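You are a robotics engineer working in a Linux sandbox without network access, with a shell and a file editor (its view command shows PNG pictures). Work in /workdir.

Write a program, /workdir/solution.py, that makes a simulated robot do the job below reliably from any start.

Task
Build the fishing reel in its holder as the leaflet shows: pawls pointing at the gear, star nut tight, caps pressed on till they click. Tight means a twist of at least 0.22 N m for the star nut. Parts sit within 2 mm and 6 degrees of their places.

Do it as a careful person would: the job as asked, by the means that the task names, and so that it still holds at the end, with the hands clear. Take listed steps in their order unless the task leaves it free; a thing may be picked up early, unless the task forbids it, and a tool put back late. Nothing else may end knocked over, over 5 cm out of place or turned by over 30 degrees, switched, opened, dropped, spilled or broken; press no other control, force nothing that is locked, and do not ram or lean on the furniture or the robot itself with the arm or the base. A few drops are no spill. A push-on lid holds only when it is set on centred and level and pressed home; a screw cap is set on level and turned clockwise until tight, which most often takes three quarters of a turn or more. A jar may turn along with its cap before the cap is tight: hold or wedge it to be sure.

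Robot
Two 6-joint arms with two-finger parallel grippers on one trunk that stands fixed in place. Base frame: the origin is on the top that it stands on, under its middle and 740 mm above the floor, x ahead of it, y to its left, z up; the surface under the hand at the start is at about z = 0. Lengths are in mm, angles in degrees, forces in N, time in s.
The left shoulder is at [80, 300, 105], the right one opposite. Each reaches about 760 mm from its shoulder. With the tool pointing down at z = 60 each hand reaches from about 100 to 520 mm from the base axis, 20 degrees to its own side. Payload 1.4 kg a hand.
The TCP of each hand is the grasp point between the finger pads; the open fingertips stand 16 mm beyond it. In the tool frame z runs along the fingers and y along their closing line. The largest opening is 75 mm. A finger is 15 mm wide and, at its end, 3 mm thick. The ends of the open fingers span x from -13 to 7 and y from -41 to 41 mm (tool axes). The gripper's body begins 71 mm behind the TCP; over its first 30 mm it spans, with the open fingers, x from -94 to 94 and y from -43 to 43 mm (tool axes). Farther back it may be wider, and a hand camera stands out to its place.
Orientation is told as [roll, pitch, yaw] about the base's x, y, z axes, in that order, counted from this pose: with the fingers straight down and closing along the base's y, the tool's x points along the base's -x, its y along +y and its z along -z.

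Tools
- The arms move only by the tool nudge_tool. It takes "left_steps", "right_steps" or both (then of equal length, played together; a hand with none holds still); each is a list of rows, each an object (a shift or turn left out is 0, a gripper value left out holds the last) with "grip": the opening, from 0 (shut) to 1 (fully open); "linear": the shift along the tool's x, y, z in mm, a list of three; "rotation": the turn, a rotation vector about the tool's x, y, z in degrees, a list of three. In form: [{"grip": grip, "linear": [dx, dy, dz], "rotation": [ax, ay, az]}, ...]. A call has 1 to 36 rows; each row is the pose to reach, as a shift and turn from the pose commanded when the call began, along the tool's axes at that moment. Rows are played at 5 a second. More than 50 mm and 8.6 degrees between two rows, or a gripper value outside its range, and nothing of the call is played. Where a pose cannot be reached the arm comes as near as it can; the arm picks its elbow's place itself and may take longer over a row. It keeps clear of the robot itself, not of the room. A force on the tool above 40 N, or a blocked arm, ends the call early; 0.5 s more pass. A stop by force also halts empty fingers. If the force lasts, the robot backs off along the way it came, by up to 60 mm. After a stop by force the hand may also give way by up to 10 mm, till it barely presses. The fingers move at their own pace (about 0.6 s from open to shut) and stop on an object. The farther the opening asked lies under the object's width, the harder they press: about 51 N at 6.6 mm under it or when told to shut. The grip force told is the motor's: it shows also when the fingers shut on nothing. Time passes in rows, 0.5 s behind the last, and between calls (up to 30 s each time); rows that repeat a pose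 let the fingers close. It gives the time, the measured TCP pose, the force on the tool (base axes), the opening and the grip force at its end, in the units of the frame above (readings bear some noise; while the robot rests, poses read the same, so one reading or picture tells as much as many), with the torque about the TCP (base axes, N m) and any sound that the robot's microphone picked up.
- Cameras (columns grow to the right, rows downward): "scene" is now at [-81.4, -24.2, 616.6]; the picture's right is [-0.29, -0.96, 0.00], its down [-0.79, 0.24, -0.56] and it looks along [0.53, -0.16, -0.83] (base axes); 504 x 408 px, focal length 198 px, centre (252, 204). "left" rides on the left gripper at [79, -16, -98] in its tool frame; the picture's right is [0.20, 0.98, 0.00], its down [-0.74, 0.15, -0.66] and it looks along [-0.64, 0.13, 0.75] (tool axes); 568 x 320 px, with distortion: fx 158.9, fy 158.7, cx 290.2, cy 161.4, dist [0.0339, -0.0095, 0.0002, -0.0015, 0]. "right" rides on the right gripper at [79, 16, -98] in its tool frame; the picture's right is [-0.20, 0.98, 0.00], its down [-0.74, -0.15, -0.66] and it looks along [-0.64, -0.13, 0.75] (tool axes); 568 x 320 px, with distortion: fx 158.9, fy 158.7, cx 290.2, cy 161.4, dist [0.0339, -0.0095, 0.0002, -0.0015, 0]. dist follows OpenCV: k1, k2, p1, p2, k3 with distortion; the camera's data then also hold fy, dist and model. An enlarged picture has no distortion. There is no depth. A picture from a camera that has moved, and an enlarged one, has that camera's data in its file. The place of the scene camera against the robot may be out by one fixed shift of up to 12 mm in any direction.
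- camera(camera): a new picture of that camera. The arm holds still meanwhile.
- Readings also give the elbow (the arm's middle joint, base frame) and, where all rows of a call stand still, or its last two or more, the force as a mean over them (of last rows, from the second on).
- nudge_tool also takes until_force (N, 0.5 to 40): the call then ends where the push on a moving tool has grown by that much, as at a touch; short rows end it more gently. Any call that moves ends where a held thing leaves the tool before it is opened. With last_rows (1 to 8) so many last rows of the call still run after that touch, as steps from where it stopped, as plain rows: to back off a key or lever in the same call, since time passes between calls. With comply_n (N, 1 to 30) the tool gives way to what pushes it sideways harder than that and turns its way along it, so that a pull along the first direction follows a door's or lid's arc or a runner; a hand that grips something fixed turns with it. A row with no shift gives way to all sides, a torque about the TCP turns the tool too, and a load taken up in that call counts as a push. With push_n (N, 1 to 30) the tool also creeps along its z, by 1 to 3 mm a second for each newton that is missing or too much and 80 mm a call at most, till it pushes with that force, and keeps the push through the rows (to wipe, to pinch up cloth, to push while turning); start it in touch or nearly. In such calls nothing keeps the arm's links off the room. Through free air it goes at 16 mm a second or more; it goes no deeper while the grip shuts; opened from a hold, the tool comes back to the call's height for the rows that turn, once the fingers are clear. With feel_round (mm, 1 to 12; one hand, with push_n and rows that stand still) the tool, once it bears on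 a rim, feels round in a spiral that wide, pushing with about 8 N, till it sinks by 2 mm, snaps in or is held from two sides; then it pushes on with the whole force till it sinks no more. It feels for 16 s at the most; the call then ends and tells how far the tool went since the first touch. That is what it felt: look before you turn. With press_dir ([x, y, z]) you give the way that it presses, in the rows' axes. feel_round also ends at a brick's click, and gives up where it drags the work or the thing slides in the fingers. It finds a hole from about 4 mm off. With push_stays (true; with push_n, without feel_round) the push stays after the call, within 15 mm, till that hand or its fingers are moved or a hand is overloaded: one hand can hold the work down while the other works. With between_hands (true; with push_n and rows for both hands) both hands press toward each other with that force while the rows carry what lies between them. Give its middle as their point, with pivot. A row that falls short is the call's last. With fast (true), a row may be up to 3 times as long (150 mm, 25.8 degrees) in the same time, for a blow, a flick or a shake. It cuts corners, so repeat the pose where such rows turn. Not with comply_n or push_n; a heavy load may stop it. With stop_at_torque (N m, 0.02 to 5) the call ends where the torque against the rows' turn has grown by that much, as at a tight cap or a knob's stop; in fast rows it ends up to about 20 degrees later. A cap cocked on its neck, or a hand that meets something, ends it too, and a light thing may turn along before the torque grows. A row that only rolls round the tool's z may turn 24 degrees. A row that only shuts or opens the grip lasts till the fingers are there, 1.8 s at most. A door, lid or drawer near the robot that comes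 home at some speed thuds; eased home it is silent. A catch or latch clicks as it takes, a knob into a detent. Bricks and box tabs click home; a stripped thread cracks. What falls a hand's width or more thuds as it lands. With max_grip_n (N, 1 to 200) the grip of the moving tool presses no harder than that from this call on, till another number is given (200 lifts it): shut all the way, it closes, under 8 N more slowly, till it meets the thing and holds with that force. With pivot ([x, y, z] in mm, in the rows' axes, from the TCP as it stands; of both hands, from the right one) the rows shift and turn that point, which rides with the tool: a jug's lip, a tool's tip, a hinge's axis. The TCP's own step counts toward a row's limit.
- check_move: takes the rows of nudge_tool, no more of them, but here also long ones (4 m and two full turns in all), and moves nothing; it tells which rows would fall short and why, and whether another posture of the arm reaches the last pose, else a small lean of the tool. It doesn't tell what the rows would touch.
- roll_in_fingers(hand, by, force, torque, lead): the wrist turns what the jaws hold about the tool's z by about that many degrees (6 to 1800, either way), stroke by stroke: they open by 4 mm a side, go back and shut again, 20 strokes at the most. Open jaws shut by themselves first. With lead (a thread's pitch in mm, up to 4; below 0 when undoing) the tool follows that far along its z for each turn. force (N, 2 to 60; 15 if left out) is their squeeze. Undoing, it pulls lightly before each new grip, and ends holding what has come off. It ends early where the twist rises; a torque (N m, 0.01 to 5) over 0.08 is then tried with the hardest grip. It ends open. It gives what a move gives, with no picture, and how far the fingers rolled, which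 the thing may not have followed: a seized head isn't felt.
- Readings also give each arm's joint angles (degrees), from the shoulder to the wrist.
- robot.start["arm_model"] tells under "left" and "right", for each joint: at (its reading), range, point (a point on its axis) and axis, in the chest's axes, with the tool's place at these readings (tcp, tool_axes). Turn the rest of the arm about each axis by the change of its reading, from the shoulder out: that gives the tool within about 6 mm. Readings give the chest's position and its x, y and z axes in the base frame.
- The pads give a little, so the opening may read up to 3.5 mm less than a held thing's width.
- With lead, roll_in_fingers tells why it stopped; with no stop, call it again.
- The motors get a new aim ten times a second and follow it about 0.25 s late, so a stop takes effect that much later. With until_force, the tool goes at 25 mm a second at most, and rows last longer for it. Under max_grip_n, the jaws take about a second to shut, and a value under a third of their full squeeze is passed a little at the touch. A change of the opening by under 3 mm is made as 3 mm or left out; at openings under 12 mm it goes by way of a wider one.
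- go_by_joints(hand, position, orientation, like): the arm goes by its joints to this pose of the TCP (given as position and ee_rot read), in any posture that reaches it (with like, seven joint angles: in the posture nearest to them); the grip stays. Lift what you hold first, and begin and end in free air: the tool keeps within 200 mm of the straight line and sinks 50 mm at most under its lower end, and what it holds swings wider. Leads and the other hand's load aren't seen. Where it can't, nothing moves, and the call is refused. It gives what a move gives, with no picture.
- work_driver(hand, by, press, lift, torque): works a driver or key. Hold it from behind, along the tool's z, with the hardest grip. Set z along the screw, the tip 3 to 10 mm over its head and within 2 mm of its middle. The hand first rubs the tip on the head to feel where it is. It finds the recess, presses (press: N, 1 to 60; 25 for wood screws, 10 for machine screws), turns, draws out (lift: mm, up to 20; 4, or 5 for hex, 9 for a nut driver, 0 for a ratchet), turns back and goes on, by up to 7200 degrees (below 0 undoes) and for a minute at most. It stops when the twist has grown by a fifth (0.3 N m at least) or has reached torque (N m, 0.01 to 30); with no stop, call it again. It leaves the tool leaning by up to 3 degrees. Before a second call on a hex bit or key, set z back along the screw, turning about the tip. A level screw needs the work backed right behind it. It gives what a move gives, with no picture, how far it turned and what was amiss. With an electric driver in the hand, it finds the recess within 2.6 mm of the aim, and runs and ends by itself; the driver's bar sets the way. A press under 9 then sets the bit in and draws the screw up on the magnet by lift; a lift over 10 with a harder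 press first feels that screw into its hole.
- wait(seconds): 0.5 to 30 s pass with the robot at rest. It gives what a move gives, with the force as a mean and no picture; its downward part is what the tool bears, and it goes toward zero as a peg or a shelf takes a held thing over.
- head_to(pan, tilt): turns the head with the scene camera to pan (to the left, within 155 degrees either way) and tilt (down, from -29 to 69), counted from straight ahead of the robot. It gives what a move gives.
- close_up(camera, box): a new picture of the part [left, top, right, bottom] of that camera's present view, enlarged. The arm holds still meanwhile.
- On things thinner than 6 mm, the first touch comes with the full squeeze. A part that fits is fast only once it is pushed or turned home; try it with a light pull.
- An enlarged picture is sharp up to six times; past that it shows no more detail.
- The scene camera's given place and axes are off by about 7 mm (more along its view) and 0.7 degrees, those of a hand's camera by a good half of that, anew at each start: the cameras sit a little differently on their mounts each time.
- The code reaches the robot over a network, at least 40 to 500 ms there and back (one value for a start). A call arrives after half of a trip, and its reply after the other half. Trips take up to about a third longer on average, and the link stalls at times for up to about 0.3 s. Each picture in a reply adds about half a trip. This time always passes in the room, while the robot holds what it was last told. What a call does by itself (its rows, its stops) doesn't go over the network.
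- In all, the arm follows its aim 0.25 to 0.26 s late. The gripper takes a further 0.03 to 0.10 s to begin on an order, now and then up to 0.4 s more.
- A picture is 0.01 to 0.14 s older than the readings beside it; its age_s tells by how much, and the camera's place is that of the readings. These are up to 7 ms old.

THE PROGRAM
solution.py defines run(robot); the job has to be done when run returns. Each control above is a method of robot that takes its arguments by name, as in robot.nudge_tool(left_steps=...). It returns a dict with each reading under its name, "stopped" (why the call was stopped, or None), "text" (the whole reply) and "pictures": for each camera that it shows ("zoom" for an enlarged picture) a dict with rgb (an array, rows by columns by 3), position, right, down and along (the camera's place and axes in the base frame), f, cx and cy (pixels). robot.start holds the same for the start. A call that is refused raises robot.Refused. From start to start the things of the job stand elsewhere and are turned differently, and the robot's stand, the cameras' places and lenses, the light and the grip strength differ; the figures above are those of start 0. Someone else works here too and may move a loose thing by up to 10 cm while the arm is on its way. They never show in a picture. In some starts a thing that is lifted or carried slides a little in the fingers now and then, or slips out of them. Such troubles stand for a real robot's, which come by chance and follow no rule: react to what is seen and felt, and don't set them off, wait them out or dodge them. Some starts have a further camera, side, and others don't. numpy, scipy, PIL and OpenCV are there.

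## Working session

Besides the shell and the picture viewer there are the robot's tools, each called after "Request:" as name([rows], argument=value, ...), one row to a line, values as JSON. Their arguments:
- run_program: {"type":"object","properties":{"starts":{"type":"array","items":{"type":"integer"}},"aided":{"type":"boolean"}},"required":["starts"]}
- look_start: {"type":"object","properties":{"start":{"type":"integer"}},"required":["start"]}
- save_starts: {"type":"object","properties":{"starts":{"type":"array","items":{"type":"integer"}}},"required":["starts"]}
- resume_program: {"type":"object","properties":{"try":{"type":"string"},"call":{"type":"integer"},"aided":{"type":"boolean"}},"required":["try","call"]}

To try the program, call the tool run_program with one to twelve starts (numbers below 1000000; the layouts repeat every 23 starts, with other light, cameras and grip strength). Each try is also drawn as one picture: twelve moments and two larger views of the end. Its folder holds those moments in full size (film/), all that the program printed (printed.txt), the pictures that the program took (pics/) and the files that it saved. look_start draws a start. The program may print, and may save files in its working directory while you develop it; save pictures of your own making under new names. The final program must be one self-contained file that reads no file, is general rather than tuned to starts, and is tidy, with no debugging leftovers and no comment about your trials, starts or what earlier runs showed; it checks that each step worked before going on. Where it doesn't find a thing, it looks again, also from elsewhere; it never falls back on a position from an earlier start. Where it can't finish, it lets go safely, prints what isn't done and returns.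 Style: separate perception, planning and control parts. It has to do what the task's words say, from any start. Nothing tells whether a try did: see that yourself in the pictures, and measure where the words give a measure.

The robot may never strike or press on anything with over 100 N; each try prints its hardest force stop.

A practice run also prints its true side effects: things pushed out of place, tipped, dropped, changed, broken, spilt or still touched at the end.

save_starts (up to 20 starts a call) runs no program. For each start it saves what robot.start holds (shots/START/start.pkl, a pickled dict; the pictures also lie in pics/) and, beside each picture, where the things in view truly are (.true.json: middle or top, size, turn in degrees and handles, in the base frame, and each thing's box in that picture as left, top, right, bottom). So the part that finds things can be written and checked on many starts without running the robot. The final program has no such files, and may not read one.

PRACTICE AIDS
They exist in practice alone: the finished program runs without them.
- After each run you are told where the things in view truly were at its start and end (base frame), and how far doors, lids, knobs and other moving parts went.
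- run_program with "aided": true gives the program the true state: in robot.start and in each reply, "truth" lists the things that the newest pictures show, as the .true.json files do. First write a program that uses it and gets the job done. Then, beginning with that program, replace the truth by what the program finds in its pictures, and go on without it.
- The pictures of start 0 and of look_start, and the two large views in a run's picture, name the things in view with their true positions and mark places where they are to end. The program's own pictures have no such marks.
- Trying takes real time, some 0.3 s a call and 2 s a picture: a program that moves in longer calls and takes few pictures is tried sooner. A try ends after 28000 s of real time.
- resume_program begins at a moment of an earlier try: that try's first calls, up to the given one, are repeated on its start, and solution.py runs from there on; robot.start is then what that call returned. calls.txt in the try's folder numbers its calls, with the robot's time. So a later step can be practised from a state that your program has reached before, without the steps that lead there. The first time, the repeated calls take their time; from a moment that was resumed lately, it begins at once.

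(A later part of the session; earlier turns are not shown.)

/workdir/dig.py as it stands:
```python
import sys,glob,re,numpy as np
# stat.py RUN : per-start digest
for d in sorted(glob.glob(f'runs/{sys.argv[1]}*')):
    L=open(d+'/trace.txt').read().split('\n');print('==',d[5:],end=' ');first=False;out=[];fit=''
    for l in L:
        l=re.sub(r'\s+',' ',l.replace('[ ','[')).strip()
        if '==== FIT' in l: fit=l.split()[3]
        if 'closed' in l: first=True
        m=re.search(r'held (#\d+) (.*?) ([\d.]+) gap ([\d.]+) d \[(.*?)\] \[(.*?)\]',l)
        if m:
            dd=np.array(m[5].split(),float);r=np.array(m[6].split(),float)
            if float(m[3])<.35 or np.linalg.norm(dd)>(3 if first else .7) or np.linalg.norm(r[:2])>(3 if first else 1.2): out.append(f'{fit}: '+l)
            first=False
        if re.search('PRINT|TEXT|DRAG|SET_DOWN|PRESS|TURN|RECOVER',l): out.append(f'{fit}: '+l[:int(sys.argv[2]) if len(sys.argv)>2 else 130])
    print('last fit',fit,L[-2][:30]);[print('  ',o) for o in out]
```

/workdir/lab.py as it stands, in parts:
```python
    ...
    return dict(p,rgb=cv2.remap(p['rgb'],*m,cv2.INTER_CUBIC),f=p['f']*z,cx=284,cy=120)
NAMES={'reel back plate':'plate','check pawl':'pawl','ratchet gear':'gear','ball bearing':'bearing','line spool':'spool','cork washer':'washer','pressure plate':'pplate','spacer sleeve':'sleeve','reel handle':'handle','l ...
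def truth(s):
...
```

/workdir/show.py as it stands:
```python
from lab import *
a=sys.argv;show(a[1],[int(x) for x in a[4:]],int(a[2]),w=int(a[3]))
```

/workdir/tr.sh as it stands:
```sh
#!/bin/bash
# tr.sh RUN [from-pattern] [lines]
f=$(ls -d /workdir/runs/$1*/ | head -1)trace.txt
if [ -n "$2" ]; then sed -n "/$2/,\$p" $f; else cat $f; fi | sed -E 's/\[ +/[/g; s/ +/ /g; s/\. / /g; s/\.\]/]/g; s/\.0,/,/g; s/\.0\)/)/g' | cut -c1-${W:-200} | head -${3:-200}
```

```bash
cd /workdir && python3 dig.py 025 150; grep -h "FIT" runs/025_start24/trace.txt | awk '{print $1,$5,$NF}' | tr '\n' ';'; grep -h MEASURE runs/025_*/trace.txt | cut -c1-110 | grep -v "star nut" | head -60
```

```text
== 025_start24 last fit 10 1095.5 END cpu 150.07
   2: 187.0 held #62 pawl 0.68 gap 13.30 d [-1. -0.5 4.9] [-0.4 0.6 -1. ] SLID from 0.56
   3: 259.4 PRESS
   4: 345.6 PRESS
   6: 503.4 PRESS
   10: 1078.1 TEXT stopped in row 3 (right hand): the held thing left the tool; the commanded pose is now the measured one
   10: 1078.1 PRINT once more: the star nut slipped out of the fingers
   10: 1095.5 PRINT ", line 2001, in swing
== 025_start28 last fit 8  583.6 END cpu 102.75
   1: 173.4 held #38 pawl 0.00 gap 13.30 d [0. 0. 0.] [0. 0. 0.] wide 0.00
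   1: 175.0 held #42 pawl 0.00 gap 13.30 d [0. 0. 0.] [0. 0. 0.] wide 0.00
   1: 176.6 held #46 pawl 0.00 gap 13.30 d [0. 0. 0.] [0. 0. 0.] wide 0.00
   4: 339.4 PRESS
   6: 497.1 PRESS
   8: 583.6 PRINT not done: the pressure plate can't be taken
== 025_start3 last fit 10 1252.1 END cpu 141.06
   6: 614.9 PRESS
   10: 1194.0 TEXT stopped in row 3 (right hand): the held thing left the tool; the commanded pose is now the measured one
   10: 1194.0 PRINT once more: the star nut slipped out of the fingers
   10: 1230.8 TEXT stopped in row 3 (right hand): the held thing left the tool; the commanded pose is now the measured one
   10: 1230.8 PRINT once more: the star nut slipped out of the fingers
   10: 1252.1 PRINT ", line 2001, in swing
== 025_start8 last fit 13 2253.1 END cpu 287.73
   2: 229.6 held #59 pawl 0.69 gap 13.10 d [-2.5 -0.6 5. ] [-0.2 1.4 2.2] SLID from 0.51
   4: 392.9 TEXT right hand out of reach, approached as far as the arm can: row 4 (row 4: the arm would meet the robot's body; short by 4.0 mm and 1.0 degre
   6: 566.4 PRESS
   10: 860.8 held #268 star nut 0.59 gap 42.60 d [-1.7 -0.2 2. ] [0.4 0.4 0.2] SLID from 0.50
   11: 1278.6 TEXT heard: snap
   11: 1291.1 PRESS
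   11: 1313.7 PRESS
   13: 1482.8 PRINT once more: the handle isn't on its seat
   13: 1708.5 PRINT once more: the handle isn't where it was
   13: 1960.8 TEXT left hand out of reach, approached as far as the arm can: row 1 (row 1: the arm would meet the other arm; short by 6.0 mm and 1.0 degrees)
   13: 2253.1 PRINT not done: no handle is to be seen
50.6 back 44;122.4 pawl 48;167.5 pawl 52;209.9 gear 57;292.2 bearing 65;382.8 spool 73;448.5 bearing 81;535.6 cork 88;578.6 pressure 94;621.3 sleeve 99;675.1 star 108; 122.4  MEASURE #30 back plate 0.71 521 [ 0.3 -0.3  1.3] -0.10 0.30 rival 0.40
 167.5  MEASURE #55 pawl 0.65 82 [ 0.6 -0.  -0.4] -0.20 1.20 rival 0.24
 209.9  MEASURE #82 pawl 0.69 101 [-0.9 -0.3 -0.6] 9.40 2.00 rival 0.21
 259.4  MEASURE #103 gear 0.65 146 [-0.9 -0.9  2.7] -0.00 0.80 rival 0.19
 292.2  MEASURE #110 gear 0.64 259 [-1.2 -0.7  2.2] 0.60 0.40 rival 0.26
 345.6  MEASURE #132 bearing 0.67 303 [-0.3  0.1  8.5] 0.00 0.60 rival 0.36
 382.8  MEASURE #139 bearing 0.63 288 [-0.1  0.1 -0.8] -0.00 0.20 rival 0.36
 448.5  MEASURE #160 spool 0.62 404 [ 0.6 -0.4  1. ] -0.10 0.40 rival 0.24
 503.4  MEASURE #184 bearing 0.68 326 [-0.3 -0.5  5.6] 0.10 0.90 rival 0.34
 535.6  MEASURE #191 bearing 0.64 300 [-0.3 -0.4  0.3] 0.00 0.40 rival 0.42
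 578.6  MEASURE #215 cork washer 0.81 162 [1.  0.5 1.1] -0.00 0.20 rival 0.16
 621.3  MEASURE #236 pressure plate 0.73 271 [-1.  -0.1  1.7] -0.00 0.20 rival 0.19
 675.1  MEASURE #259 sleeve 0.58 211 [-0.1  0.2  0.2] 0.00 0.70 rival 0.21
 138.9  MEASURE #25 back plate 0.71 619 [ 0.3 -0.5  1.3] 0.20 0.30 rival 0.38
 197.2  MEASURE #53 pawl 0.67 70 [ 0.  -0.  -0.8] -1.90 1.60 rival 0.23
 235.1  MEASURE #78 pawl 0.68 86 [ 0.9 -0.4 -0.7] -0.50 1.20 rival 0.22
 283.4  MEASURE #100 gear 0.69 143 [-1.1 -0.5  2.5] -0.70 1.30 rival 0.20
 339.4  MEASURE #121 bearing 0.72 301 [0.  0.1 6.5] 0.00 0.10 rival 0.40
 376.0  MEASURE #128 bearing 0.72 290 [-0.1  0.  -0.1] 0.00 0.20 rival 0.36
 434.4  MEASURE #149 spool 0.78 389 [0.1 0.2 0.4] 0.30 0.20 rival 0.20
 497.1  MEASURE #173 bearing 0.71 331 [-0.5  0.1  9.7] 0.00 0.40 rival 0.36
 529.5  MEASURE #180 bearing 0.68 272 [-0.1 -0.3  0.2] 0.00 0.20 rival 0.34
 577.1  MEASURE #205 cork washer 0.76 152 [-0.2  0.2  0. ] 0.00 0.50 rival 0.21
 102.8  MEASURE #24 back plate 0.71 622 [-0.2  1.   1.1] 0.00 0.30 rival 0.33
 240.9  MEASURE #58 pawl 0.66 88 [ 0.7 -0.1 -0.8] -0.70 1.20 rival 0.24
 305.6  MEASURE #83 pawl 0.79 71 [ 0.9  0.3 -0.7] -1.10 0.90 rival 0.23
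 372.7  MEASURE #105 gear 0.63 258 [-0.8  1.3  1.8] -0.00 0.70 rival 0.23
 469.7  MEASURE #142 bearing 0.68 359 [ 0.1 -0.1  0. ] 0.00 0.30 rival 0.19
 546.0  MEASURE #164 spool 0.69 412 [-0.2 -0.3  1. ] 0.10 0.40 rival 0.29
 614.9  MEASURE #185 bearing 0.74 331 [-0.2 -0.2  5.7] 0.00 0.60 rival 0.35
 651.1  MEASURE #192 bearing 0.72 301 [-0.1 -0.2 -0.4] 0.00 0.50 rival 0.43
 708.7  MEASURE #214 cork washer 0.74 160 [-0.1 -0.   0.7] 0.00 0.20 rival 0.41
 760.7  MEASURE #235 pressure plate 0.80 268 [-0.5  0.2  1.9] 0.00 0.70 rival 0.19
 809.2  MEASURE #257 sleeve 0.67 210 [-0.2 -0.1 -0. ] -0.20 0.90 rival 0.22
 153.6  MEASURE #29 back plate 0.66 636 [-0.3  1.   0.6] 0.00 0.30 rival 0.31
 202.0  MEASURE #54 pawl 0.64 85 [ 0.9 -0.7 -0.5] 0.40 1.40 rival 0.22
 255.6  MEASURE #79 pawl 0.69 97 [-0.6  0.5 -2. ] -1.00 2.10 rival 0.56
 309.4  MEASURE #101 gear 0.64 221 [-0.4 -1.6  2.3] 0.20 0.70 rival 0.23
 398.7  MEASURE #138 bearing 0.67 348 [0.1 0.5 0.1] 0.80 0.70 rival 0.19
 465.0  MEASURE #159 spool 0.62 394 [-0.2  0.1  1.2] -0.00 0.40 rival 0.27
 566.4  MEASURE #183 bearing 0.73 349 [-0.2 -0.5  8.4] -0.00 1.10 rival 0.30
 603.1  MEASURE #190 bearing 0.68 321 [-0.2 -0.4  0.4] -0.00 0.80 rival 0.38
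 657.3  MEASURE #212 cork washer 0.76 174 [-0.   0.6  1.4] -0.00 0.40 rival 0.13
 779.5  MEASURE #238 pressure plate 0.72 290 [-0.4  0.6  1.7] 0.10 0.90 rival 0.17
 831.1  MEASURE #261 sleeve 0.61 226 [-0.2  0.1  0.6] -0.00 0.50 rival 0.17
1291.1  MEASURE #348 spindle cap 0.90 88 [-0.3 -1.   2.4] 0.10 0.60 rival 0.47
1313.7  MEASURE #355 spindle cap 0.81 73 [-0.9 -1.3  4.2] -0.00 1.20 rival 0.46
1337.2  MEASURE #362 spindle cap 0.81 71 [-0.9 -0.9  4.1] -0.00 1.00 rival 0.45
1397.0  MEASURE #387 handle 0.59 154 [ 0.2 -0.2  0.7] 0.00 0.20 rival 0.18
1468.4  MEASURE #413 handle 0.12 188 [-0.4  0.3 -3.6] -0.10 1.00 rival 0.10
1478.4  MEASURE #417 handle 0.10 166 [0.1 0.1 2.7] -0.00 0.20 rival 0.10
1482.8  MEASURE #421 handle 0.12 141 [-0.6  1.6 14.4] -0.00 1.60 rival 0.12
```

```bash
cd /workdir && W=150 ./tr.sh 025_start8 "FIT 12" 125 | grep -v "slide\|held\|holder" | cut -c1-150
```

```text
1337.2 ==== FIT 12 handle call 975 cpu 184
1337.2 plan handle ('right', np.float64(1.3), 3)
1337.2 travel right [[281, -182, 170], [350, -706, 174], [301, -641, 87]]
1346.7 follow #363 handle ok 0.68 152 tool [1.3 1.9 0.2] [0.2 0 0 ] thing [-4.7 -7 ] 0.00
1346.7 round #364 ['handle 0.65 [327.4 -665 ]'] err [-1.1 -0.2 -0.9 1 2.8 -3.4 -2.9 -1.4 -2.6]
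1346.7 plan handle ('right', np.float64(1.3), 10)
1346.7 PICK right handle [327.4 -665 0 ] r 452 way 8 lean 10 spare 6.00
1346.7 travel right [[325, -663, 51]]
1350.0 follow #365 handle ok 0.68 364 tool [0.5 0.3 -0.2] [0.1 -0 -0 ] thing [-0.9 -0.7] 0.00
1352.6 follow #366 handle ok 0.68 369 tool [-0.1 -0.1 -0.1] [0 -0 0] thing [0 0.1] 0.00
1355.8 TRUTH reel handle (332, -659, 13) 143.00 tilt 1
1357.3 closed 16.70 50.00
1357.3 TRUTH reel handle (333, -661, 24) 143.00 tilt 1
1358.8 travel right [[299, -217, 156]]
1358.8 TRUTH reel handle (305, -217, 143) 134.00
1364.9 follow #370 spool ok 0.67 313 tool [0.6 0.3 -0.2] [-0.1 0.1 -0.1] thing [-1.4 -0.7] -15.10
1364.9 follow #371 spool ok 0.74 65 tool [0 -0.2 -0.3] [0 0 0] thing [-0 0.2] -0.40
1364.9 TRUTH reel handle (290, -219, 136) 119.00
1368.5 TRUTH reel handle (288, -220, 118) 119.00
1370.0 follow #374 spool ok 0.66 338 tool [0.1 0.1 -0.1] [-0 0 -0] thing [-0.1 -0.2] 0.30
1370.0 follow #375 spool ok 0.63 213 tool [-0.1 0.1 0 ] [-0 -0 0] thing [0.5 -0.2] -0.80
1370.0 TRUTH reel handle (289, -220, 112) 119.00
1372.9 follow #378 spool ok 0.71 317 tool [0.1 0 -0.1] [-0 0 -0] thing [-0.3 -0.2] 0.70
1372.9 follow #379 spool ok 0.68 176 tool [-0 0 0] [-0 -0 0] thing [0.4 -0.1] -0.70
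1372.9 TRUTH reel handle (289, -221, 107) 119.00
1375.8 follow #382 spool ok 0.73 313 tool [0.1 -0 -0.1] [-0 0 -0] thing [-0.5 0.1] 0.80
1375.8 follow #383 spool ok 0.72 160 tool [-0 0 0] [-0 -0 0] thing [0.4 -0.1] -0.80
1379.7 TRUTH reel handle (289, -221, 108) 119.00
1380.8 TRUTH reel handle (289, -220, 108) 119.00
1381.9 TRUTH reel handle (290, -220, 98) 119.00 tilt 1
1383.8 TRUTH reel handle (289, -220, 91) 118.00
1385.3 TRUTH reel handle (290, -220, 83) 119.00
1386.8 TRUTH reel handle (289, -220, 75) 119.00
1388.3 TRUTH reel handle (290, -220, 73) 118.00
1389.5 TRUTH reel handle (289, -220, 72) 119.00
1391.2 TRUTH reel handle (290, -220, 72) 119.00
1397.0 follow #385 spool ok 0.69 358 tool [0.1 -0.1 -0.1] [0 0 -0] thing [-0.5 0.4] 1.10
1397.0 follow #386 spool ok 0.61 253 tool [0.1 -0.1 -0.1] [0 0 -0] thing [-0 0.1] -0.00
1397.0 MEASURE #387 handle 0.59 154 [0.2 -0.2 0.7] 0.00 0.20 rival 0.18
1397.0 ==== FIT 13 handle call 1017 cpu 194
1397.0 plan handle ('right', np.float64(1.2), 10)
1397.0 travel right [[289, -221, 169], [207, -320, 169], [205, -320, 87]]
1408.0 follow #389 handle ok 0.68 150 tool [0.1 0.1 -0 ] [-0 -0 0] thing [-1.9 -1.8] -0.00
1408.0 plan handle ('right', np.float64(1.3), 10)
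1408.0 PICK right handle [225.2 -294.7 0 ] r 165 way -46 lean 10 spare 6.00
1408.0 travel right [[207, -320, 169], [223, -293, 170], [223, -293, 51]]
1416.7 follow #391 handle ok 0.73 353 tool [0 0.2 -0.1] [0 -0 -0] thing [-0 -0.7] -0.00
1419.3 follow #392 handle ok 0.65 365 tool [-0 -0.1 0.1] [0 0 0] thing [0 0.1] -0.00
1422.5 TRUTH reel handle (225, -293, 13) 165.00
1424.0 closed 16.90 50.00
1424.0 TRUTH reel handle (227, -293, 24) 165.00
1425.5 travel right [[224, -294, 70], [239, -172, 157], [280, -144, 157]]
1425.5 TRUTH reel handle (280, -141, 144) -54.00
1435.6 follow #396 spool ok 0.67 360 tool [-0.1 -0 -0.1] [0.1 -0 -0 ] thing [0.2 -0.5] -0.40
1435.6 follow #397 spool ok 0.62 138 tool [0 -0.1 -0.1] [0.1 0 0 ] thing [-0 0.1] -0.30
1435.6 TRUTH reel handle (282, -139, 137) -55.00
1438.8 TRUTH reel handle (282, -140, 117) -55.00
1440.3 follow #400 spool ok 0.66 391 tool [-0 -0.1 -0.1] [0.1 -0 0 ] thing [-0 -0.1] 0.30
1440.3 follow #401 spool ok 0.68 202 tool [0.1 -0.1 -0 ] [0.1 0 0 ] thing [-0 0.2] -0.50
1440.3 TRUTH reel handle (282, -140, 111) -55.00
1443.3 follow #404 spool ok 0.66 380 tool [0 -0.1 -0 ] [0 0 0] thing [-0.2 0.1] 0.90
1443.3 follow #405 spool ok 0.53 217 tool [-0.1 0 -0 ] [-0 -0 -0] thing [0.2 0.1] 6.70
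1443.3 TRUTH reel handle (277, -139, 106) -48.00 tilt 1
1446.6 follow #408 spool ok 0.73 366 tool [0 -0.1 -0 ] [0.1 -0 0 ] thing [-0.1 -0 ] -6.70
1446.6 follow #409 spool ok 0.45 261 tool [0 -0 -0] [0 0 0] thing [-0 -0.1] 51.20
1446.6 TRUTH reel handle (251, -156, 106) -3.00
1451.3 TRUTH reel handle (250, -156, 107) -3.00
1452.4 TRUTH reel handle (252, -155, 107) -3.00
1453.5 TRUTH reel handle (251, -156, 108) -3.00
1454.6 TRUTH reel handle (251, -157, 98) -3.00
```

```bash
cd /workdir && W=120 ./tr.sh 025_start24 "FIT 10" 400 | grep  "swing\|MEAS\|closed\|TEXT\|TRUTH line\|FIT" | cut -c1-110 | tail -62
```

```text
 921.6 closed 36.80 56.00
 925.7 swing -70 z 97.81 xy [1.9 0.3] ft 0.07 gap 36.80
 927.3 swing -24 z 97.52 xy [2.6 -0.2] ft 0.06 gap 36.80
 928.9 swing -24 z 97.51 xy [2.8 -1 ] ft 0.03 gap 36.80
 930.5 swing -24 z 97.59 xy [2.5 -1.7] ft 0.04 gap 36.80
 932.2 swing -24 z 97.30 xy [2.2 -3 ] ft 0.03 gap 36.80
 933.8 swing -24 z 97.37 xy [1.6 -3.9] ft 0.07 gap 36.80
 935.2 swing -20 z 97.59 xy [0.2 -3 ] ft 0.02 gap 36.80
 946.2 MEASURE #311 star nut 0.61 365 [-0.3 -0.6 2.8] -0.20 0.90 rival 0.34
 950.5 TRUTH line spool (285, -179, 65) 104.00
 952.0 closed 36.80 55.90
 954.6 swing -24 z 97.18 xy [-1.4 1.2] ft 0.04 gap 36.80
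 956.2 swing -24 z 97.10 xy [-0.5 0.4] ft 0.01 gap 36.80
 957.9 swing -24 z 96.98 xy [-0.3 0.3] ft 0.03 gap 36.80
 959.5 swing -24 z 96.40 xy [-0 0.3] ft 0.07 gap 36.80
 961.1 swing -24 z 96.36 xy [0.7 -0.4] ft 0.06 gap 36.80
 962.7 swing -24 z 96.27 xy [0.9 -1 ] ft 0.02 gap 36.80
 964.4 swing -24 z 96.15 xy [0.7 -1 ] ft 0.06 gap 36.80
 966.0 swing -24 z 95.99 xy [0.9 -1.5] ft 0.07 gap 36.80
 967.4 swing -18 z 96.08 xy [0.6 -1.6] ft 0.07 gap 36.80
 976.7 MEASURE #315 star nut 0.60 325 [0.2 -0 2.7] 0.10 1.30 rival 0.26
 981.6 closed 36.80 56.30
 984.3 swing -24 z 97.22 xy [0.4 -0.4] ft 0.02 gap 36.80
 986.0 swing -24 z 97.05 xy [0.5 -0.5] ft 0.08 gap 36.80
 987.6 swing -24 z 97.03 xy [0.9 -1 ] ft 0.09 gap 36.80
 989.2 swing -24 z 96.66 xy [1.2 -0.8] ft 0.04 gap 36.80
 990.8 swing -24 z 96.59 xy [1.6 -1.3] ft 0.07 gap 36.80
 992.5 swing -24 z 96.40 xy [1.6 -1.8] ft 0.05 gap 36.80
 994.1 swing -24 z 96.31 xy [1.6 -2.4] ft 0.08 gap 36.80
 995.7 swing -24 z 96.32 xy [1.2 -3 ] ft 0.03 gap 36.80
 997.1 swing -18 z 96.85 xy [0.5 -2.1] ft 0.07 gap 36.80
1008.4 MEASURE #319 star nut 0.62 366 [0.5 -0.3 0.8] -0.10 0.80 rival 0.25
1013.3 closed 36.80 56.20
1016.0 swing -24 z 94.96 xy [-0.9 1.1] ft 0.05 gap 36.80
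1017.6 swing -24 z 94.72 xy [-0 0.3] ft 0.08 gap 36.80
1019.2 swing -24 z 94.56 xy [0.2 0.1] ft -0.01 gap 36.80
1020.9 swing -24 z 94.44 xy [0.4 -0.3] ft 0.05 gap 36.80
1022.5 swing -24 z 94.36 xy [0.6 -0.3] ft 0.04 gap 36.80
1024.1 swing -24 z 94.07 xy [1.3 -1.2] ft 0.09 gap 36.80
1025.7 swing -24 z 93.86 xy [1.3 -1.4] ft 0.07 gap 36.80
1027.3 swing -24 z 93.92 xy [1.1 -1.4] ft 0.06 gap 36.80
1028.8 swing -18 z 93.94 xy [0.8 -1.4] ft 0.03 gap 36.80
1038.0 MEASURE #323 star nut 0.59 361 [0.1 0.2 1 ] 0.70 0.70 rival 0.27
1042.9 closed 36.80 55.70
1045.5 swing -24 z 95.18 xy [0.4 -0.5] ft 0.02 gap 36.80
1047.2 swing -24 z 95.00 xy [0.5 -0.3] ft 0.05 gap 36.80
1048.8 swing -24 z 94.77 xy [1 -0.8] ft 0.08 gap 36.80
1050.4 swing -24 z 94.69 xy [1.3 -0.8] ft 0.07 gap 36.80
1052.1 swing -24 z 94.48 xy [1.5 -1.3] ft 0.02 gap 36.80
1053.7 swing -24 z 94.26 xy [1.9 -2.6] ft 0.07 gap 36.80
1055.3 swing -24 z 94.24 xy [1.6 -3 ] ft 0.03 gap 36.80
1055.3 TRUTH line spool (285, -179, 65) 103.00
1056.9 swing -24 z 94.52 xy [1 -3.1] ft 0.15 gap 36.80
1058.3 swing -18 z 94.60 xy [0.1 -2.2] ft 0.32 gap 36.80
1069.0 MEASURE #327 star nut 0.59 355 [0.6 0.6 -1 ] 0.40 1.20 rival 0.25
1073.8 closed 36.80 55.30
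1076.4 swing -24 z 92.58 xy [-5.2 2.8] ft 0.61 gap 36.30
1076.4 TRUTH line spool (286, -181, 65) 107.00
1078.1 TEXT stopped in row 3 (right hand): the held thing left the tool; the commanded pose is now the measure
1083.7 MEASURE #331 star nut 0.58 372 [0.1 0.2 -0.2] 34.20 3.50 rival 0.24
1091.0 closed 36.80 56.40
1095.5 PRINT ", line 2001, in swing
```

```bash
cd /workdir && W=150 ./tr.sh 025_start24 "FIT 2 " 70 | grep -v "holder\|back plate" | cut -c1-140 | head -48; python3 show.py 025_start24 4 1600 62 63 82 36
```

```text
 167.5 ==== FIT 2 pawl call 144 cpu 52
 167.5 plan pawl ('right', np.float64(1.4), 10)
 167.5 travel right [[286, -217, 135], [391, -67, 135], [391, -67, 79]]
 173.7 follow #57 handle cap ok 0.86 44 tool [-0 -0.1 0.1] [-0 0 -0] thing [-0.6 0.9] 0.00
 173.7 follow #58 pawl ok 0.66 49 tool [-0.2 -0.1 0.1] [-0.1 0.1 -0 ] thing [0.6 0.3] 1.50
 173.7 plan pawl ('right', np.float64(1.4), 10)
 173.7 PICK right pawl [421.1 -46.8 0 ] r 441 way -53 lean 10 spare 6.00
 173.7 travel right [[419, -46, 69], [419, -46, 35]]
 178.6 follow #60 pawl ok 0.62 125 tool [-0.5 0.3 0.9] [-0 0.1 0 ] thing [1 -2.7] -0.50
 179.9 slide [0.4 -2.9 -7.3] miss [-0 0.7 -0.6] 0.40 F [0.3 0.9 1.2] tip z 12.29
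 179.9 follow #61 pawl ok 0.57 128 tool [-0.2 -0.2 0.6] [-0.1 0 0 ] thing [0 0.1] -0.30
 181.6 slide [0.3 -0.3 -8.9] miss [1.4 -1.1 0.6] 0.40 F [-0.7 -1 0.5] tip z 4.58
 183.0 slide [-1.4 1.1 -7.1] miss [1 1.8 4.7] 0.50 F [0.8 0 4.3] tip z 2.11
 183.0 felt 2.10
 184.2 TRUTH check pawl (417, -47, 5) 175.00
 185.6 closed 13.30 55.70
 185.6 TRUTH check pawl (416, -47, 14) 175.00
 187.0 slide [0 0 12] miss [-0.8 -0.7 -2.6] 0.40 F [-0.4 -0.6 -1.6] load z 9.42
 187.0 held #62 pawl 0.68 gap 13.30 d [-1 -0.5 4.9] [-0.4 0.6 -1 ] SLID from 0.56
 187.0 travel right [[421, -47, 100], [284, -146, 153]]
 187.0 TRUTH check pawl (283, -152, 140) -89.00 tilt 1
 193.3 held #63 pawl 0.68 gap 13.30 d [0 -0 0] [-0.3 0.3 -0.8] wide 0.70
 193.3 TRUTH check pawl (284, -151, 133) -89.00 tilt 2
 195.3 slide [0.6 -1.1 -8.8] miss [0.6 0.6 1.5] 0.20 F [1.1 1.3 1.1] load z 125.48
 195.3 TRUTH check pawl (283, -151, 54) -89.00 tilt 2
 197.6 slide [-0.5 -0.6 -78.8] miss [-0.3 0.6 -0.3] 0.20 F [-0.1 0.6 0.7] load z 46.40
 197.6 held #67 pawl 0.65 gap 13.30 d [-0 0 0] [-0.1 0.3 0.2] wide 0.67
 197.6 TRUTH check pawl (284, -153, 47) -90.00 tilt 2
 199.3 slide [1.3 -1.1 -4.5] miss [-0.1 -0.9 -2.3] 0.30 F [-1.5 0 0.2] load z 39.45
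 199.3 held #71 pawl 0.60 gap 13.30 d [-0 -0 0] [-0.1 0.1 0.1] wide 0.61
 199.3 TRUTH check pawl (284, -153, 46) -90.00 tilt 2
 201.0 slide [-0.5 0.5 -2.2] miss [-0.8 0.5 1.2] 0.20 F [0.1 1.3 1.1] load z 38.44
 201.0 held #75 pawl 0.65 gap 13.30 d [-0 0 -0] [-0.1 -0.1 -0.1] wide 0.66
 201.0 TRUTH check pawl (285, -151, 45) -90.00 tilt 2
 202.8 slide [0.6 0.7 -1.5] miss [0.6 1.5 0.6] 0.50 F [0.2 0.3 1 ] load z 37.31
 202.8 TRUTH check pawl (284, -152, 45) -90.00 tilt 2
 203.8 slide [-0.5 -1.5 -0.6] miss [-0.1 -0 0.4] 0.10 F [-0.8 -1.5 -2 ] load z 37.07
 203.8 TRUTH check pawl (285, -150, 37) -90.00 tilt 3
 205.6 slide [0.1 0 -9.3] miss [1.2 1.2 1.2] 0.50 F [0.7 0.6 0.8] load z 28.95
 206.6 slide [-1.1 -1 -0.1] miss [0.7 1.7 0.3] 0.50 F [-0.5 0 1.1] load z 29.07
 206.6 TRUTH check pawl (285, -150, 37) -89.00 tilt 3
 207.6 TRUTH check pawl (286, -149, 29) -81.00
 209.9 slide [0 0 7.7] miss [-0.2 -0.1 1.8] 0.00 F [0.2 0.1 -1.1] tip z 44.08
 209.9 MEASURE #82 pawl 0.69 101 [-0.9 -0.3 -0.6] 9.40 2.00 rival 0.21
 209.9 ==== FIT 3 gear call 179 cpu 57
 209.9 plan gear ('right', np.float64(2.1), 10)
 209.9 travel right [[279, 108, 79]]
 214.8 follow #83 gear ok 0.59 172 tool [-0.5 -0.7 -0.8] [-0.2 0.1 0 ] thing [1.9 3 ] 0.30
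```

View /workdir/v/a.png

```text
read_image /workdir/v/a.png failed: ret.returncode=1, ret.stderr=b'convert: the picture is 6400x899 pixels; each side may be at most 4096\n'
```

```bash
cd /workdir && python3 show.py 025_start24 4 400 62 63 82 36
```

```text
(no output)
```

View /workdir/v/a.png

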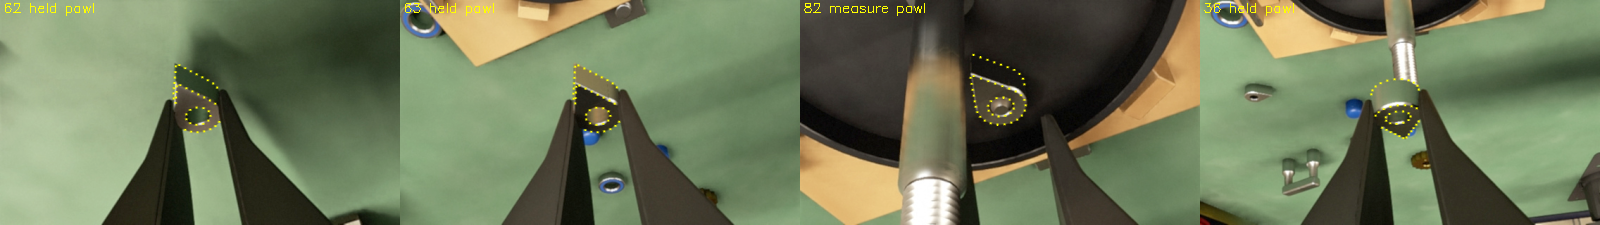

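```bash
cd /workdir && for s in 24 3 8; do echo == $s; W=120 ./tr.sh 025_start$s "FIT 3" 3000 | grep  "TRUTH reel back\|TRUTH check\|FIT\|TRUTH line sp" | awk '{printf "%s; ", $0}' | sed 's/TRUTH //g; s/reel back //g; s/check //g; s/line //g; s/\.00//g; s/ call [0-9]* cpu [0-9]*//g; s/==== //g' | cut -c1-2600; echo; done
```

```text
== 24
 209.9 FIT 3 gear;  252.3 pawl (285, -212, 29) 90;  278.8 plate (290, -180, 67) -90;  278.8 pawl (286, -212, 29) 90;  278.8 pawl (287, -148, 29) -81;  283.7 pawl (286, -211, 29) 90;  292.2 FIT 4 bearing;  382.8 FIT 5 spool;  401.9 spool (160, -623, 29) -79;  403.3 spool (160, -623, 40) -78;  404.7 spool (331, -246, 203) 79 tilt 3;  413.6 spool (287, -182, 164) 109 tilt 1;  416.4 spool (286, -181, 152) 109 tilt 1;  419.3 spool (285, -181, 146) 110 tilt 1;  421.8 spool (285, -181, 145) 110 tilt 1;  424.2 spool (286, -181, 146) 109 tilt 1;  426.4 spool (287, -181, 137) 109 tilt 1;  428.2 spool (287, -181, 129) 109 tilt 1;  429.6 spool (286, -181, 120) 109 tilt 1;  431.1 spool (286, -181, 113) 109 tilt 1;  432.5 spool (286, -181, 105) 109 tilt 1;  433.9 spool (286, -181, 95) 109 tilt 1;  435.3 spool (286, -181, 87) 109 tilt 1;  436.8 spool (287, -180, 78) 110 tilt 1;  438.2 spool (286, -181, 70) 110 tilt 1;  439.6 spool (286, -180, 65) 110 tilt 1;  445.3 spool (286, -180, 65) 110;  448.5 FIT 6 bearing;  483.3 spool (286, -180, 65) 105 tilt 1;  500.4 spool (286, -180, 65) 105;  535.6 FIT 7 cork washer;  578.6 FIT 8 pressure plate;  621.3 FIT 9 sleeve;  672.2 pawl (287, -149, 29) -81;  675.1 FIT 10 star nut;  764.4 spool (286, -179, 65) 105;  771.7 spool (286, -179, 65) 104;  774.6 spool (286, -180, 65) 104;  900.3 pawl (286, -148, 29) -81;  905.2 spool (285, -180, 65) 104;  950.5 plate (289, -179, 67) -90;  950.5 spool (285, -179, 65) 104;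  953.0 plate (289, -179, 67) -91; 1014.4 plate (289, -180, 67) -91; 1055.3 pawl (286, -148, 29) -82; 1055.3 spool (285, -179, 65) 103; 1076.4 plate (290, -181, 67) -90; 1076.4 pawl (286, -149, 29) -84; 1076.4 spool (286, -181, 65) 107; 1089.6 pawl (286, -148, 29) -84; 

== 3
 305.6 FIT 3 gear;  338.2 pawl (287, -149, 29) -92;  372.7 FIT 4 bearing;  469.7 FIT 5 spool;  502.3 spool (439, -222, 39) -80;  503.8 spool (284, -186, 159) -71;  508.8 spool (285, -180, 152) -70 tilt 1;  512.2 spool (285, -180, 148) -70 tilt 1;  515.2 spool (285, -180, 145) -70 tilt 1;  518.2 spool (286, -180, 146) -70 tilt 1;  520.5 spool (286, -180, 140) -70 tilt 2;  522.5 spool (286, -179, 132) -70 tilt 1;  524.1 spool (286, -180, 125) -70 tilt 1;  525.6 spool (287, -180, 116) -70 tilt 1;  527.2 spool (286, -180, 108) -70 tilt 1;  528.8 spool (287, -180, 100) -70 tilt 1;  530.4 spool (286, -180, 92) -70 tilt 1;  531.9 spool (287, -180, 84) -70 tilt 1;  533.5 spool (287, -180, 75) -70 tilt 1;  535.0 spool (287, -180, 68) -70 tilt 1;  536.6 spool (287, -180, 65) -70 tilt 1;  542.5 spool (287, -180, 65) -70;  546.0 FIT 6 bearing;  638.9 spool (287, -180, 65) -69 tilt 1;  644.2 spool (286, -180, 65) -70;  651.1 FIT 7 cork washer;  697.2 spool (287, -180, 65) -69;  708.7 FIT 8 pressure plate;  760.7 FIT 9 sleeve;  809.2 FIT 10 star nut;  856.1 plate (290, -180, 67) -91;  914.0 plate (289, -180, 67) -90;  917.0 plate (289, -179, 67) -91;  917.0 spool (285, -179, 65) -71;  920.0 spool (286, -179, 65) -71; 1134.7 spool (285, -180, 65) -71; 1192.4 plate (289, -181, 67) -89; 1192.4 spool (285, -181, 65) -67; 1209.3 spool (285, -179, 65) -69; 1229.7 spool (285, -181, 65) -64; 1248.3 plate (289, -180, 67) -89; 

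== 8
 255.6 FIT 3 gear;  292.1 pawl (286, -149, 29) -91;  309.4 FIT 4 bearing;  366.1 pawl (287, -211, 29) 91;  398.7 FIT 5 spool;  421.3 spool (106, -467, 41) 114;  422.8 spool (300, -237, 201) -92 tilt 1;  432.0 spool (288, -182, 162) -71 tilt 1;  434.6 spool (287, -181, 151) -70 tilt 1;  437.6 spool (287, -180, 147) -70;  440.4 spool (287, -179, 147) -70;  440.4 spool (287, -180, 146) -70;  443.2 spool (286, -179, 138) -70 tilt 1;  444.9 spool (287, -179, 130) -70 tilt 1;  446.4 spool (287, -179, 120) -69 tilt 1;  447.9 spool (286, -180, 109) -69;  449.4 spool (287, -180, 100) -70 tilt 1;  450.9 spool (286, -179, 91) -69;  452.5 spool (286, -180, 81) -69;  454.0 spool (287, -180, 73) -70 tilt 1;  455.5 spool (286, -179, 65) -69;  457.1 spool (286, -179, 65) -70;  458.8 spool (286, -179, 65) -70 tilt 1;  465.0 FIT 6 bearing;  563.2 spool (287, -180, 65) -70;  589.6 spool (286, -180, 65) -70;  591.3 spool (286, -180, 65) -70 tilt 1;  603.1 FIT 7 cork washer;  657.3 FIT 8 pressure plate;  779.5 FIT 9 sleeve;  831.1 FIT 10 star nut;  884.0 plate (291, -180, 68) -90;  900.1 spool (286, -180, 65) -69;  961.7 plate (290, -179, 67) -90;  984.0 plate (289, -179, 67) -91;  984.0 spool (285, -179, 65) -71; 1007.1 plate (289, -180, 67) -91; 1007.1 spool (285, -180, 65) -70; 1181.1 spool (285, -179, 65) -72; 1183.7 spool (285, -179, 65) -73; 1203.2 spool (285, -179, 64) -74; 1205.0 spool (285, -179, 64) -75; 1206.3 spool (285, -179, 64) -76; 1208.9 spool (285, -179, 64) -78; 1210.2 spool (285, -179, 64) -79; 1211.5 spool (285, -179, 64) -80; 1212.8 spool (285, -179, 64) -81; 1226.9 spool (285, -179, 64) -82; 1228.6 spool (285, -179, 64) -84; 1229.9 spool (285, -179, 64) -85; 1234.0 FIT 11 spindle cap; 1337.2 FIT 12 handle; 1397.0 FIT 13 handle; 1596.6 pawl (284, -210, 29) 90; 1966.7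 pawl (286, -148, 29) -92; 
```

```bash
cd /workdir && for s in 3 8; do W=120 ./tr.sh 025_start$s "FIT 10" 600 | grep  "swing\|MEAS\|closed\|TEXT\|FIT" | sed '/FIT 12/,$d' | cut -c1-90 | tail -22; done
```

```text
1153.3 swing -18 z 92.96 xy [-0.4 -2.8] ft 0.04 gap 36.80
1163.2 MEASURE #318 star nut 0.61 341 [-0.2 -0.4 -0.1] 0.30 1.00 rival 0.27
1169.8 closed 37.00 60.60
1172.8 swing -24 z 93.67 xy [0.2 -1 ] ft 0.24 gap 37.00
1174.1 swing -8 z 93.68 xy [0.4 -1 ] ft 0.26 gap 37.00
1175.5 swing -8 z 93.57 xy [0 -1.2] ft 0.86 gap 36.80
1176.8 swing -8 z 93.58 xy [-0.3 0.6] ft 1.16 gap 37.00
1183.4 MEASURE #322 star nut 0.64 341 [0.3 -0.4 -0.5] 8.80 0.60 rival 0.24
1189.4 closed 36.80 60.30
1192.4 swing -24 z 93.69 xy [-6.2 3.7] ft 0.39 gap 35.50
1194.0 TEXT stopped in row 3 (right hand): the held thing left the tool; the commanded pos
1200.4 MEASURE #326 star nut 0.56 352 [-1.4 0.6 -0.9] -19.30 1.60 rival 0.31
1208.1 closed 37.00 59.40
1211.0 swing -24 z 93.41 xy [-0.9 -0 ] ft 0.93 gap 36.80
1212.6 swing -8 z 93.72 xy [0.2 3.8] ft 0.52 gap 36.00
1219.1 MEASURE #330 star nut 0.63 343 [0.4 -0 -0.2] 18.50 0.70 rival 0.29
1226.7 closed 36.80 60.00
1229.7 swing -24 z 94.44 xy [-5.7 1.6] ft 0.43 gap 35.50
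1230.8 TEXT stopped in row 3 (right hand): the held thing left the tool; the commanded pos
1237.2 MEASURE #334 star nut 0.65 381 [-0 0.3 -0.1] 38.00 2.70 rival 0.27
1247.2 closed 36.80 60.20
1252.1 PRINT ", line 2001, in swing
1182.4 swing -8 z 94.01 xy [-0.8 -0.8] ft 0.18 gap 37.00
1183.7 swing -8 z 94.19 xy [-0.8 -0.8] ft 0.23 gap 37.00
1184.8 swing -2 z 94.21 xy [-1 -0.5] ft 0.20 gap 37.00
1194.6 MEASURE #323 star nut 0.59 350 [0.3 -0.3 -0.2] -0.10 0.80 rival 0.25
1202.0 closed 36.90 49.80
1205.0 swing -24 z 94.19 xy [0.6 -0.5] ft 0.40 gap 36.90
1206.3 swing -8 z 94.14 xy [0.8 -0.4] ft 0.32 gap 36.90
1207.6 swing -8 z 94.10 xy [0.8 -0.7] ft 0.37 gap 36.90
1208.9 swing -8 z 94.00 xy [0.9 -0.6] ft 0.43 gap 36.90
1210.2 swing -8 z 93.74 xy [0.7 -0.6] ft 0.48 gap 36.90
1211.5 swing -8 z 93.65 xy [0.8 -0.6] ft 0.51 gap 36.90
1212.8 swing -8 z 93.88 xy [0.9 -0.7] ft 0.60 gap 36.70
1219.1 MEASURE #327 star nut 0.58 364 [0.3 -0.4 0.3] 2.40 0.70 rival 0.24
1225.8 closed 36.90 50.50
1228.6 swing -24 z 94.81 xy [-0.3 0.3] ft 0.63 gap 36.90
1229.9 swing -8 z 94.38 xy [-0.1 0.9] ft 0.68 gap 36.90
1234.0 ==== FIT 11 spindle cap call 896 cpu 177
1251.7 closed 17.80 49.30
1278.6 TEXT heard: snap
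1291.1 MEASURE #348 spindle cap 0.90 88 [-0.3 -1 2.4] 0.10 0.60 rival 0.47
1313.7 MEASURE #355 spindle cap 0.81 73 [-0.9 -1.3 4.2] -0.00 1.20 rival 0.46
1337.2 MEASURE #362 spindle cap 0.81 71 [-0.9 -0.9 4.1] -0.00 1.00 rival 0.45
```

```bash
cd /workdir && for s in 24 28 3 8; do ls -l --time-style=full-iso runs/025_start$s/{state0.pkl,trace.txt,film.png} | awk '{printf "%s ", substr($7,1,8)}'; ls runs/025_start$s/pics | grep -c png; done; head -30 runs/025_start24/calls.txt | cut -c1-100 | tail -12; awk '{print $2,$3}' runs/025_start24/calls.txt | head -3; du -sh runs; df -h /workdir | tail -1; sed -n '/^class Camera/,$p' src/35_cameras.py
```

```text
00:00:00 09:44:05 10:18:09 325
00:00:00 09:44:32 09:56:10 202
00:00:00 09:43:24 10:22:50 290
00:00:00 09:44:30 10:40:24 812
19 19.3 s close_up
20 19.4 s close_up
21 19.6 s close_up
22 19.8 s close_up
23 19.9 s close_up
24 20.1 s close_up
25 20.3 s close_up
26 20.5 s close_up
27 20.6 s close_up
28 20.8 s close_up
29 21.0 s close_up
30 21.1 s close_up
0.1 s
0.4 s
1.7 s
2.9G	runs
/dev/vda        252G  4.8G   77G   6% /
class Camera:
    """Takes enlarged pictures of wanted places and joins them into one view."""

    def __init__(self, robot, name):
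        self.robot, self.name = robot, name
        picture = robot.start["pictures"][name]
        self.f, self.centre = float(picture["f"]), np.array([picture["cx"], picture["cy"]], float)
        self.size = np.array(picture["rgb"].shape[1::-1], float)
        self.bend = picture.get("dist", (0.0, 0.0))[:2]
        self.told = camera_pose(picture)

    def pixels(self, pose, points):
        """Where points lie in the plain picture; those out of sight are left out."""
        local = pose.inverse()(np.atleast_2d(points))
        plane = local[:, :2] / np.maximum(local[:, 2:], 1e-3)
        spread = np.minimum((plane ** 2).sum(1, keepdims=True), 4.0)
        pixels = self.f * plane * (1 + self.bend[0] * spread + self.bend[1] * spread ** 2) + self.centre
        return pixels[(local[:, 2] > 1) & np.all((pixels > 0) & (pixels < self.size), 1)]

    def boxes(self, pixels, zoom):
        """Boxes of one enlargement that together cover some pixels."""
        tile = self.size / zoom
        low, high = pixels.min(0), pixels.max(0)
        counts = np.maximum(np.ceil((high - low - 0.07 * tile) / (0.93 * tile)), 1).astype(int)
        first = (low + high - tile - (counts - 1) * 0.93 * tile) / 2
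        boxes = []
        for index in itertools.product(range(counts[0]), range(counts[1])):
            corner = np.clip(first + 0.93 * tile * index, 0, self.size - tile)
            if np.all((pixels >= corner) & (pixels <= corner + tile), 1).any():
                boxes.append([float(v) for v in (*corner, *(corner + tile))])
        return boxes

    def take(self, pose, points, zoom):
        """Enlarged pictures that show the points, from a camera that is at about this pose."""
        pixels = self.pixels(pose, points)
        boxes = self.boxes(pixels, zoom) if len(pixels) else []
        return [self.robot.close_up(camera=self.name, box=box)["pictures"]["zoom"] for box in boxes]
```

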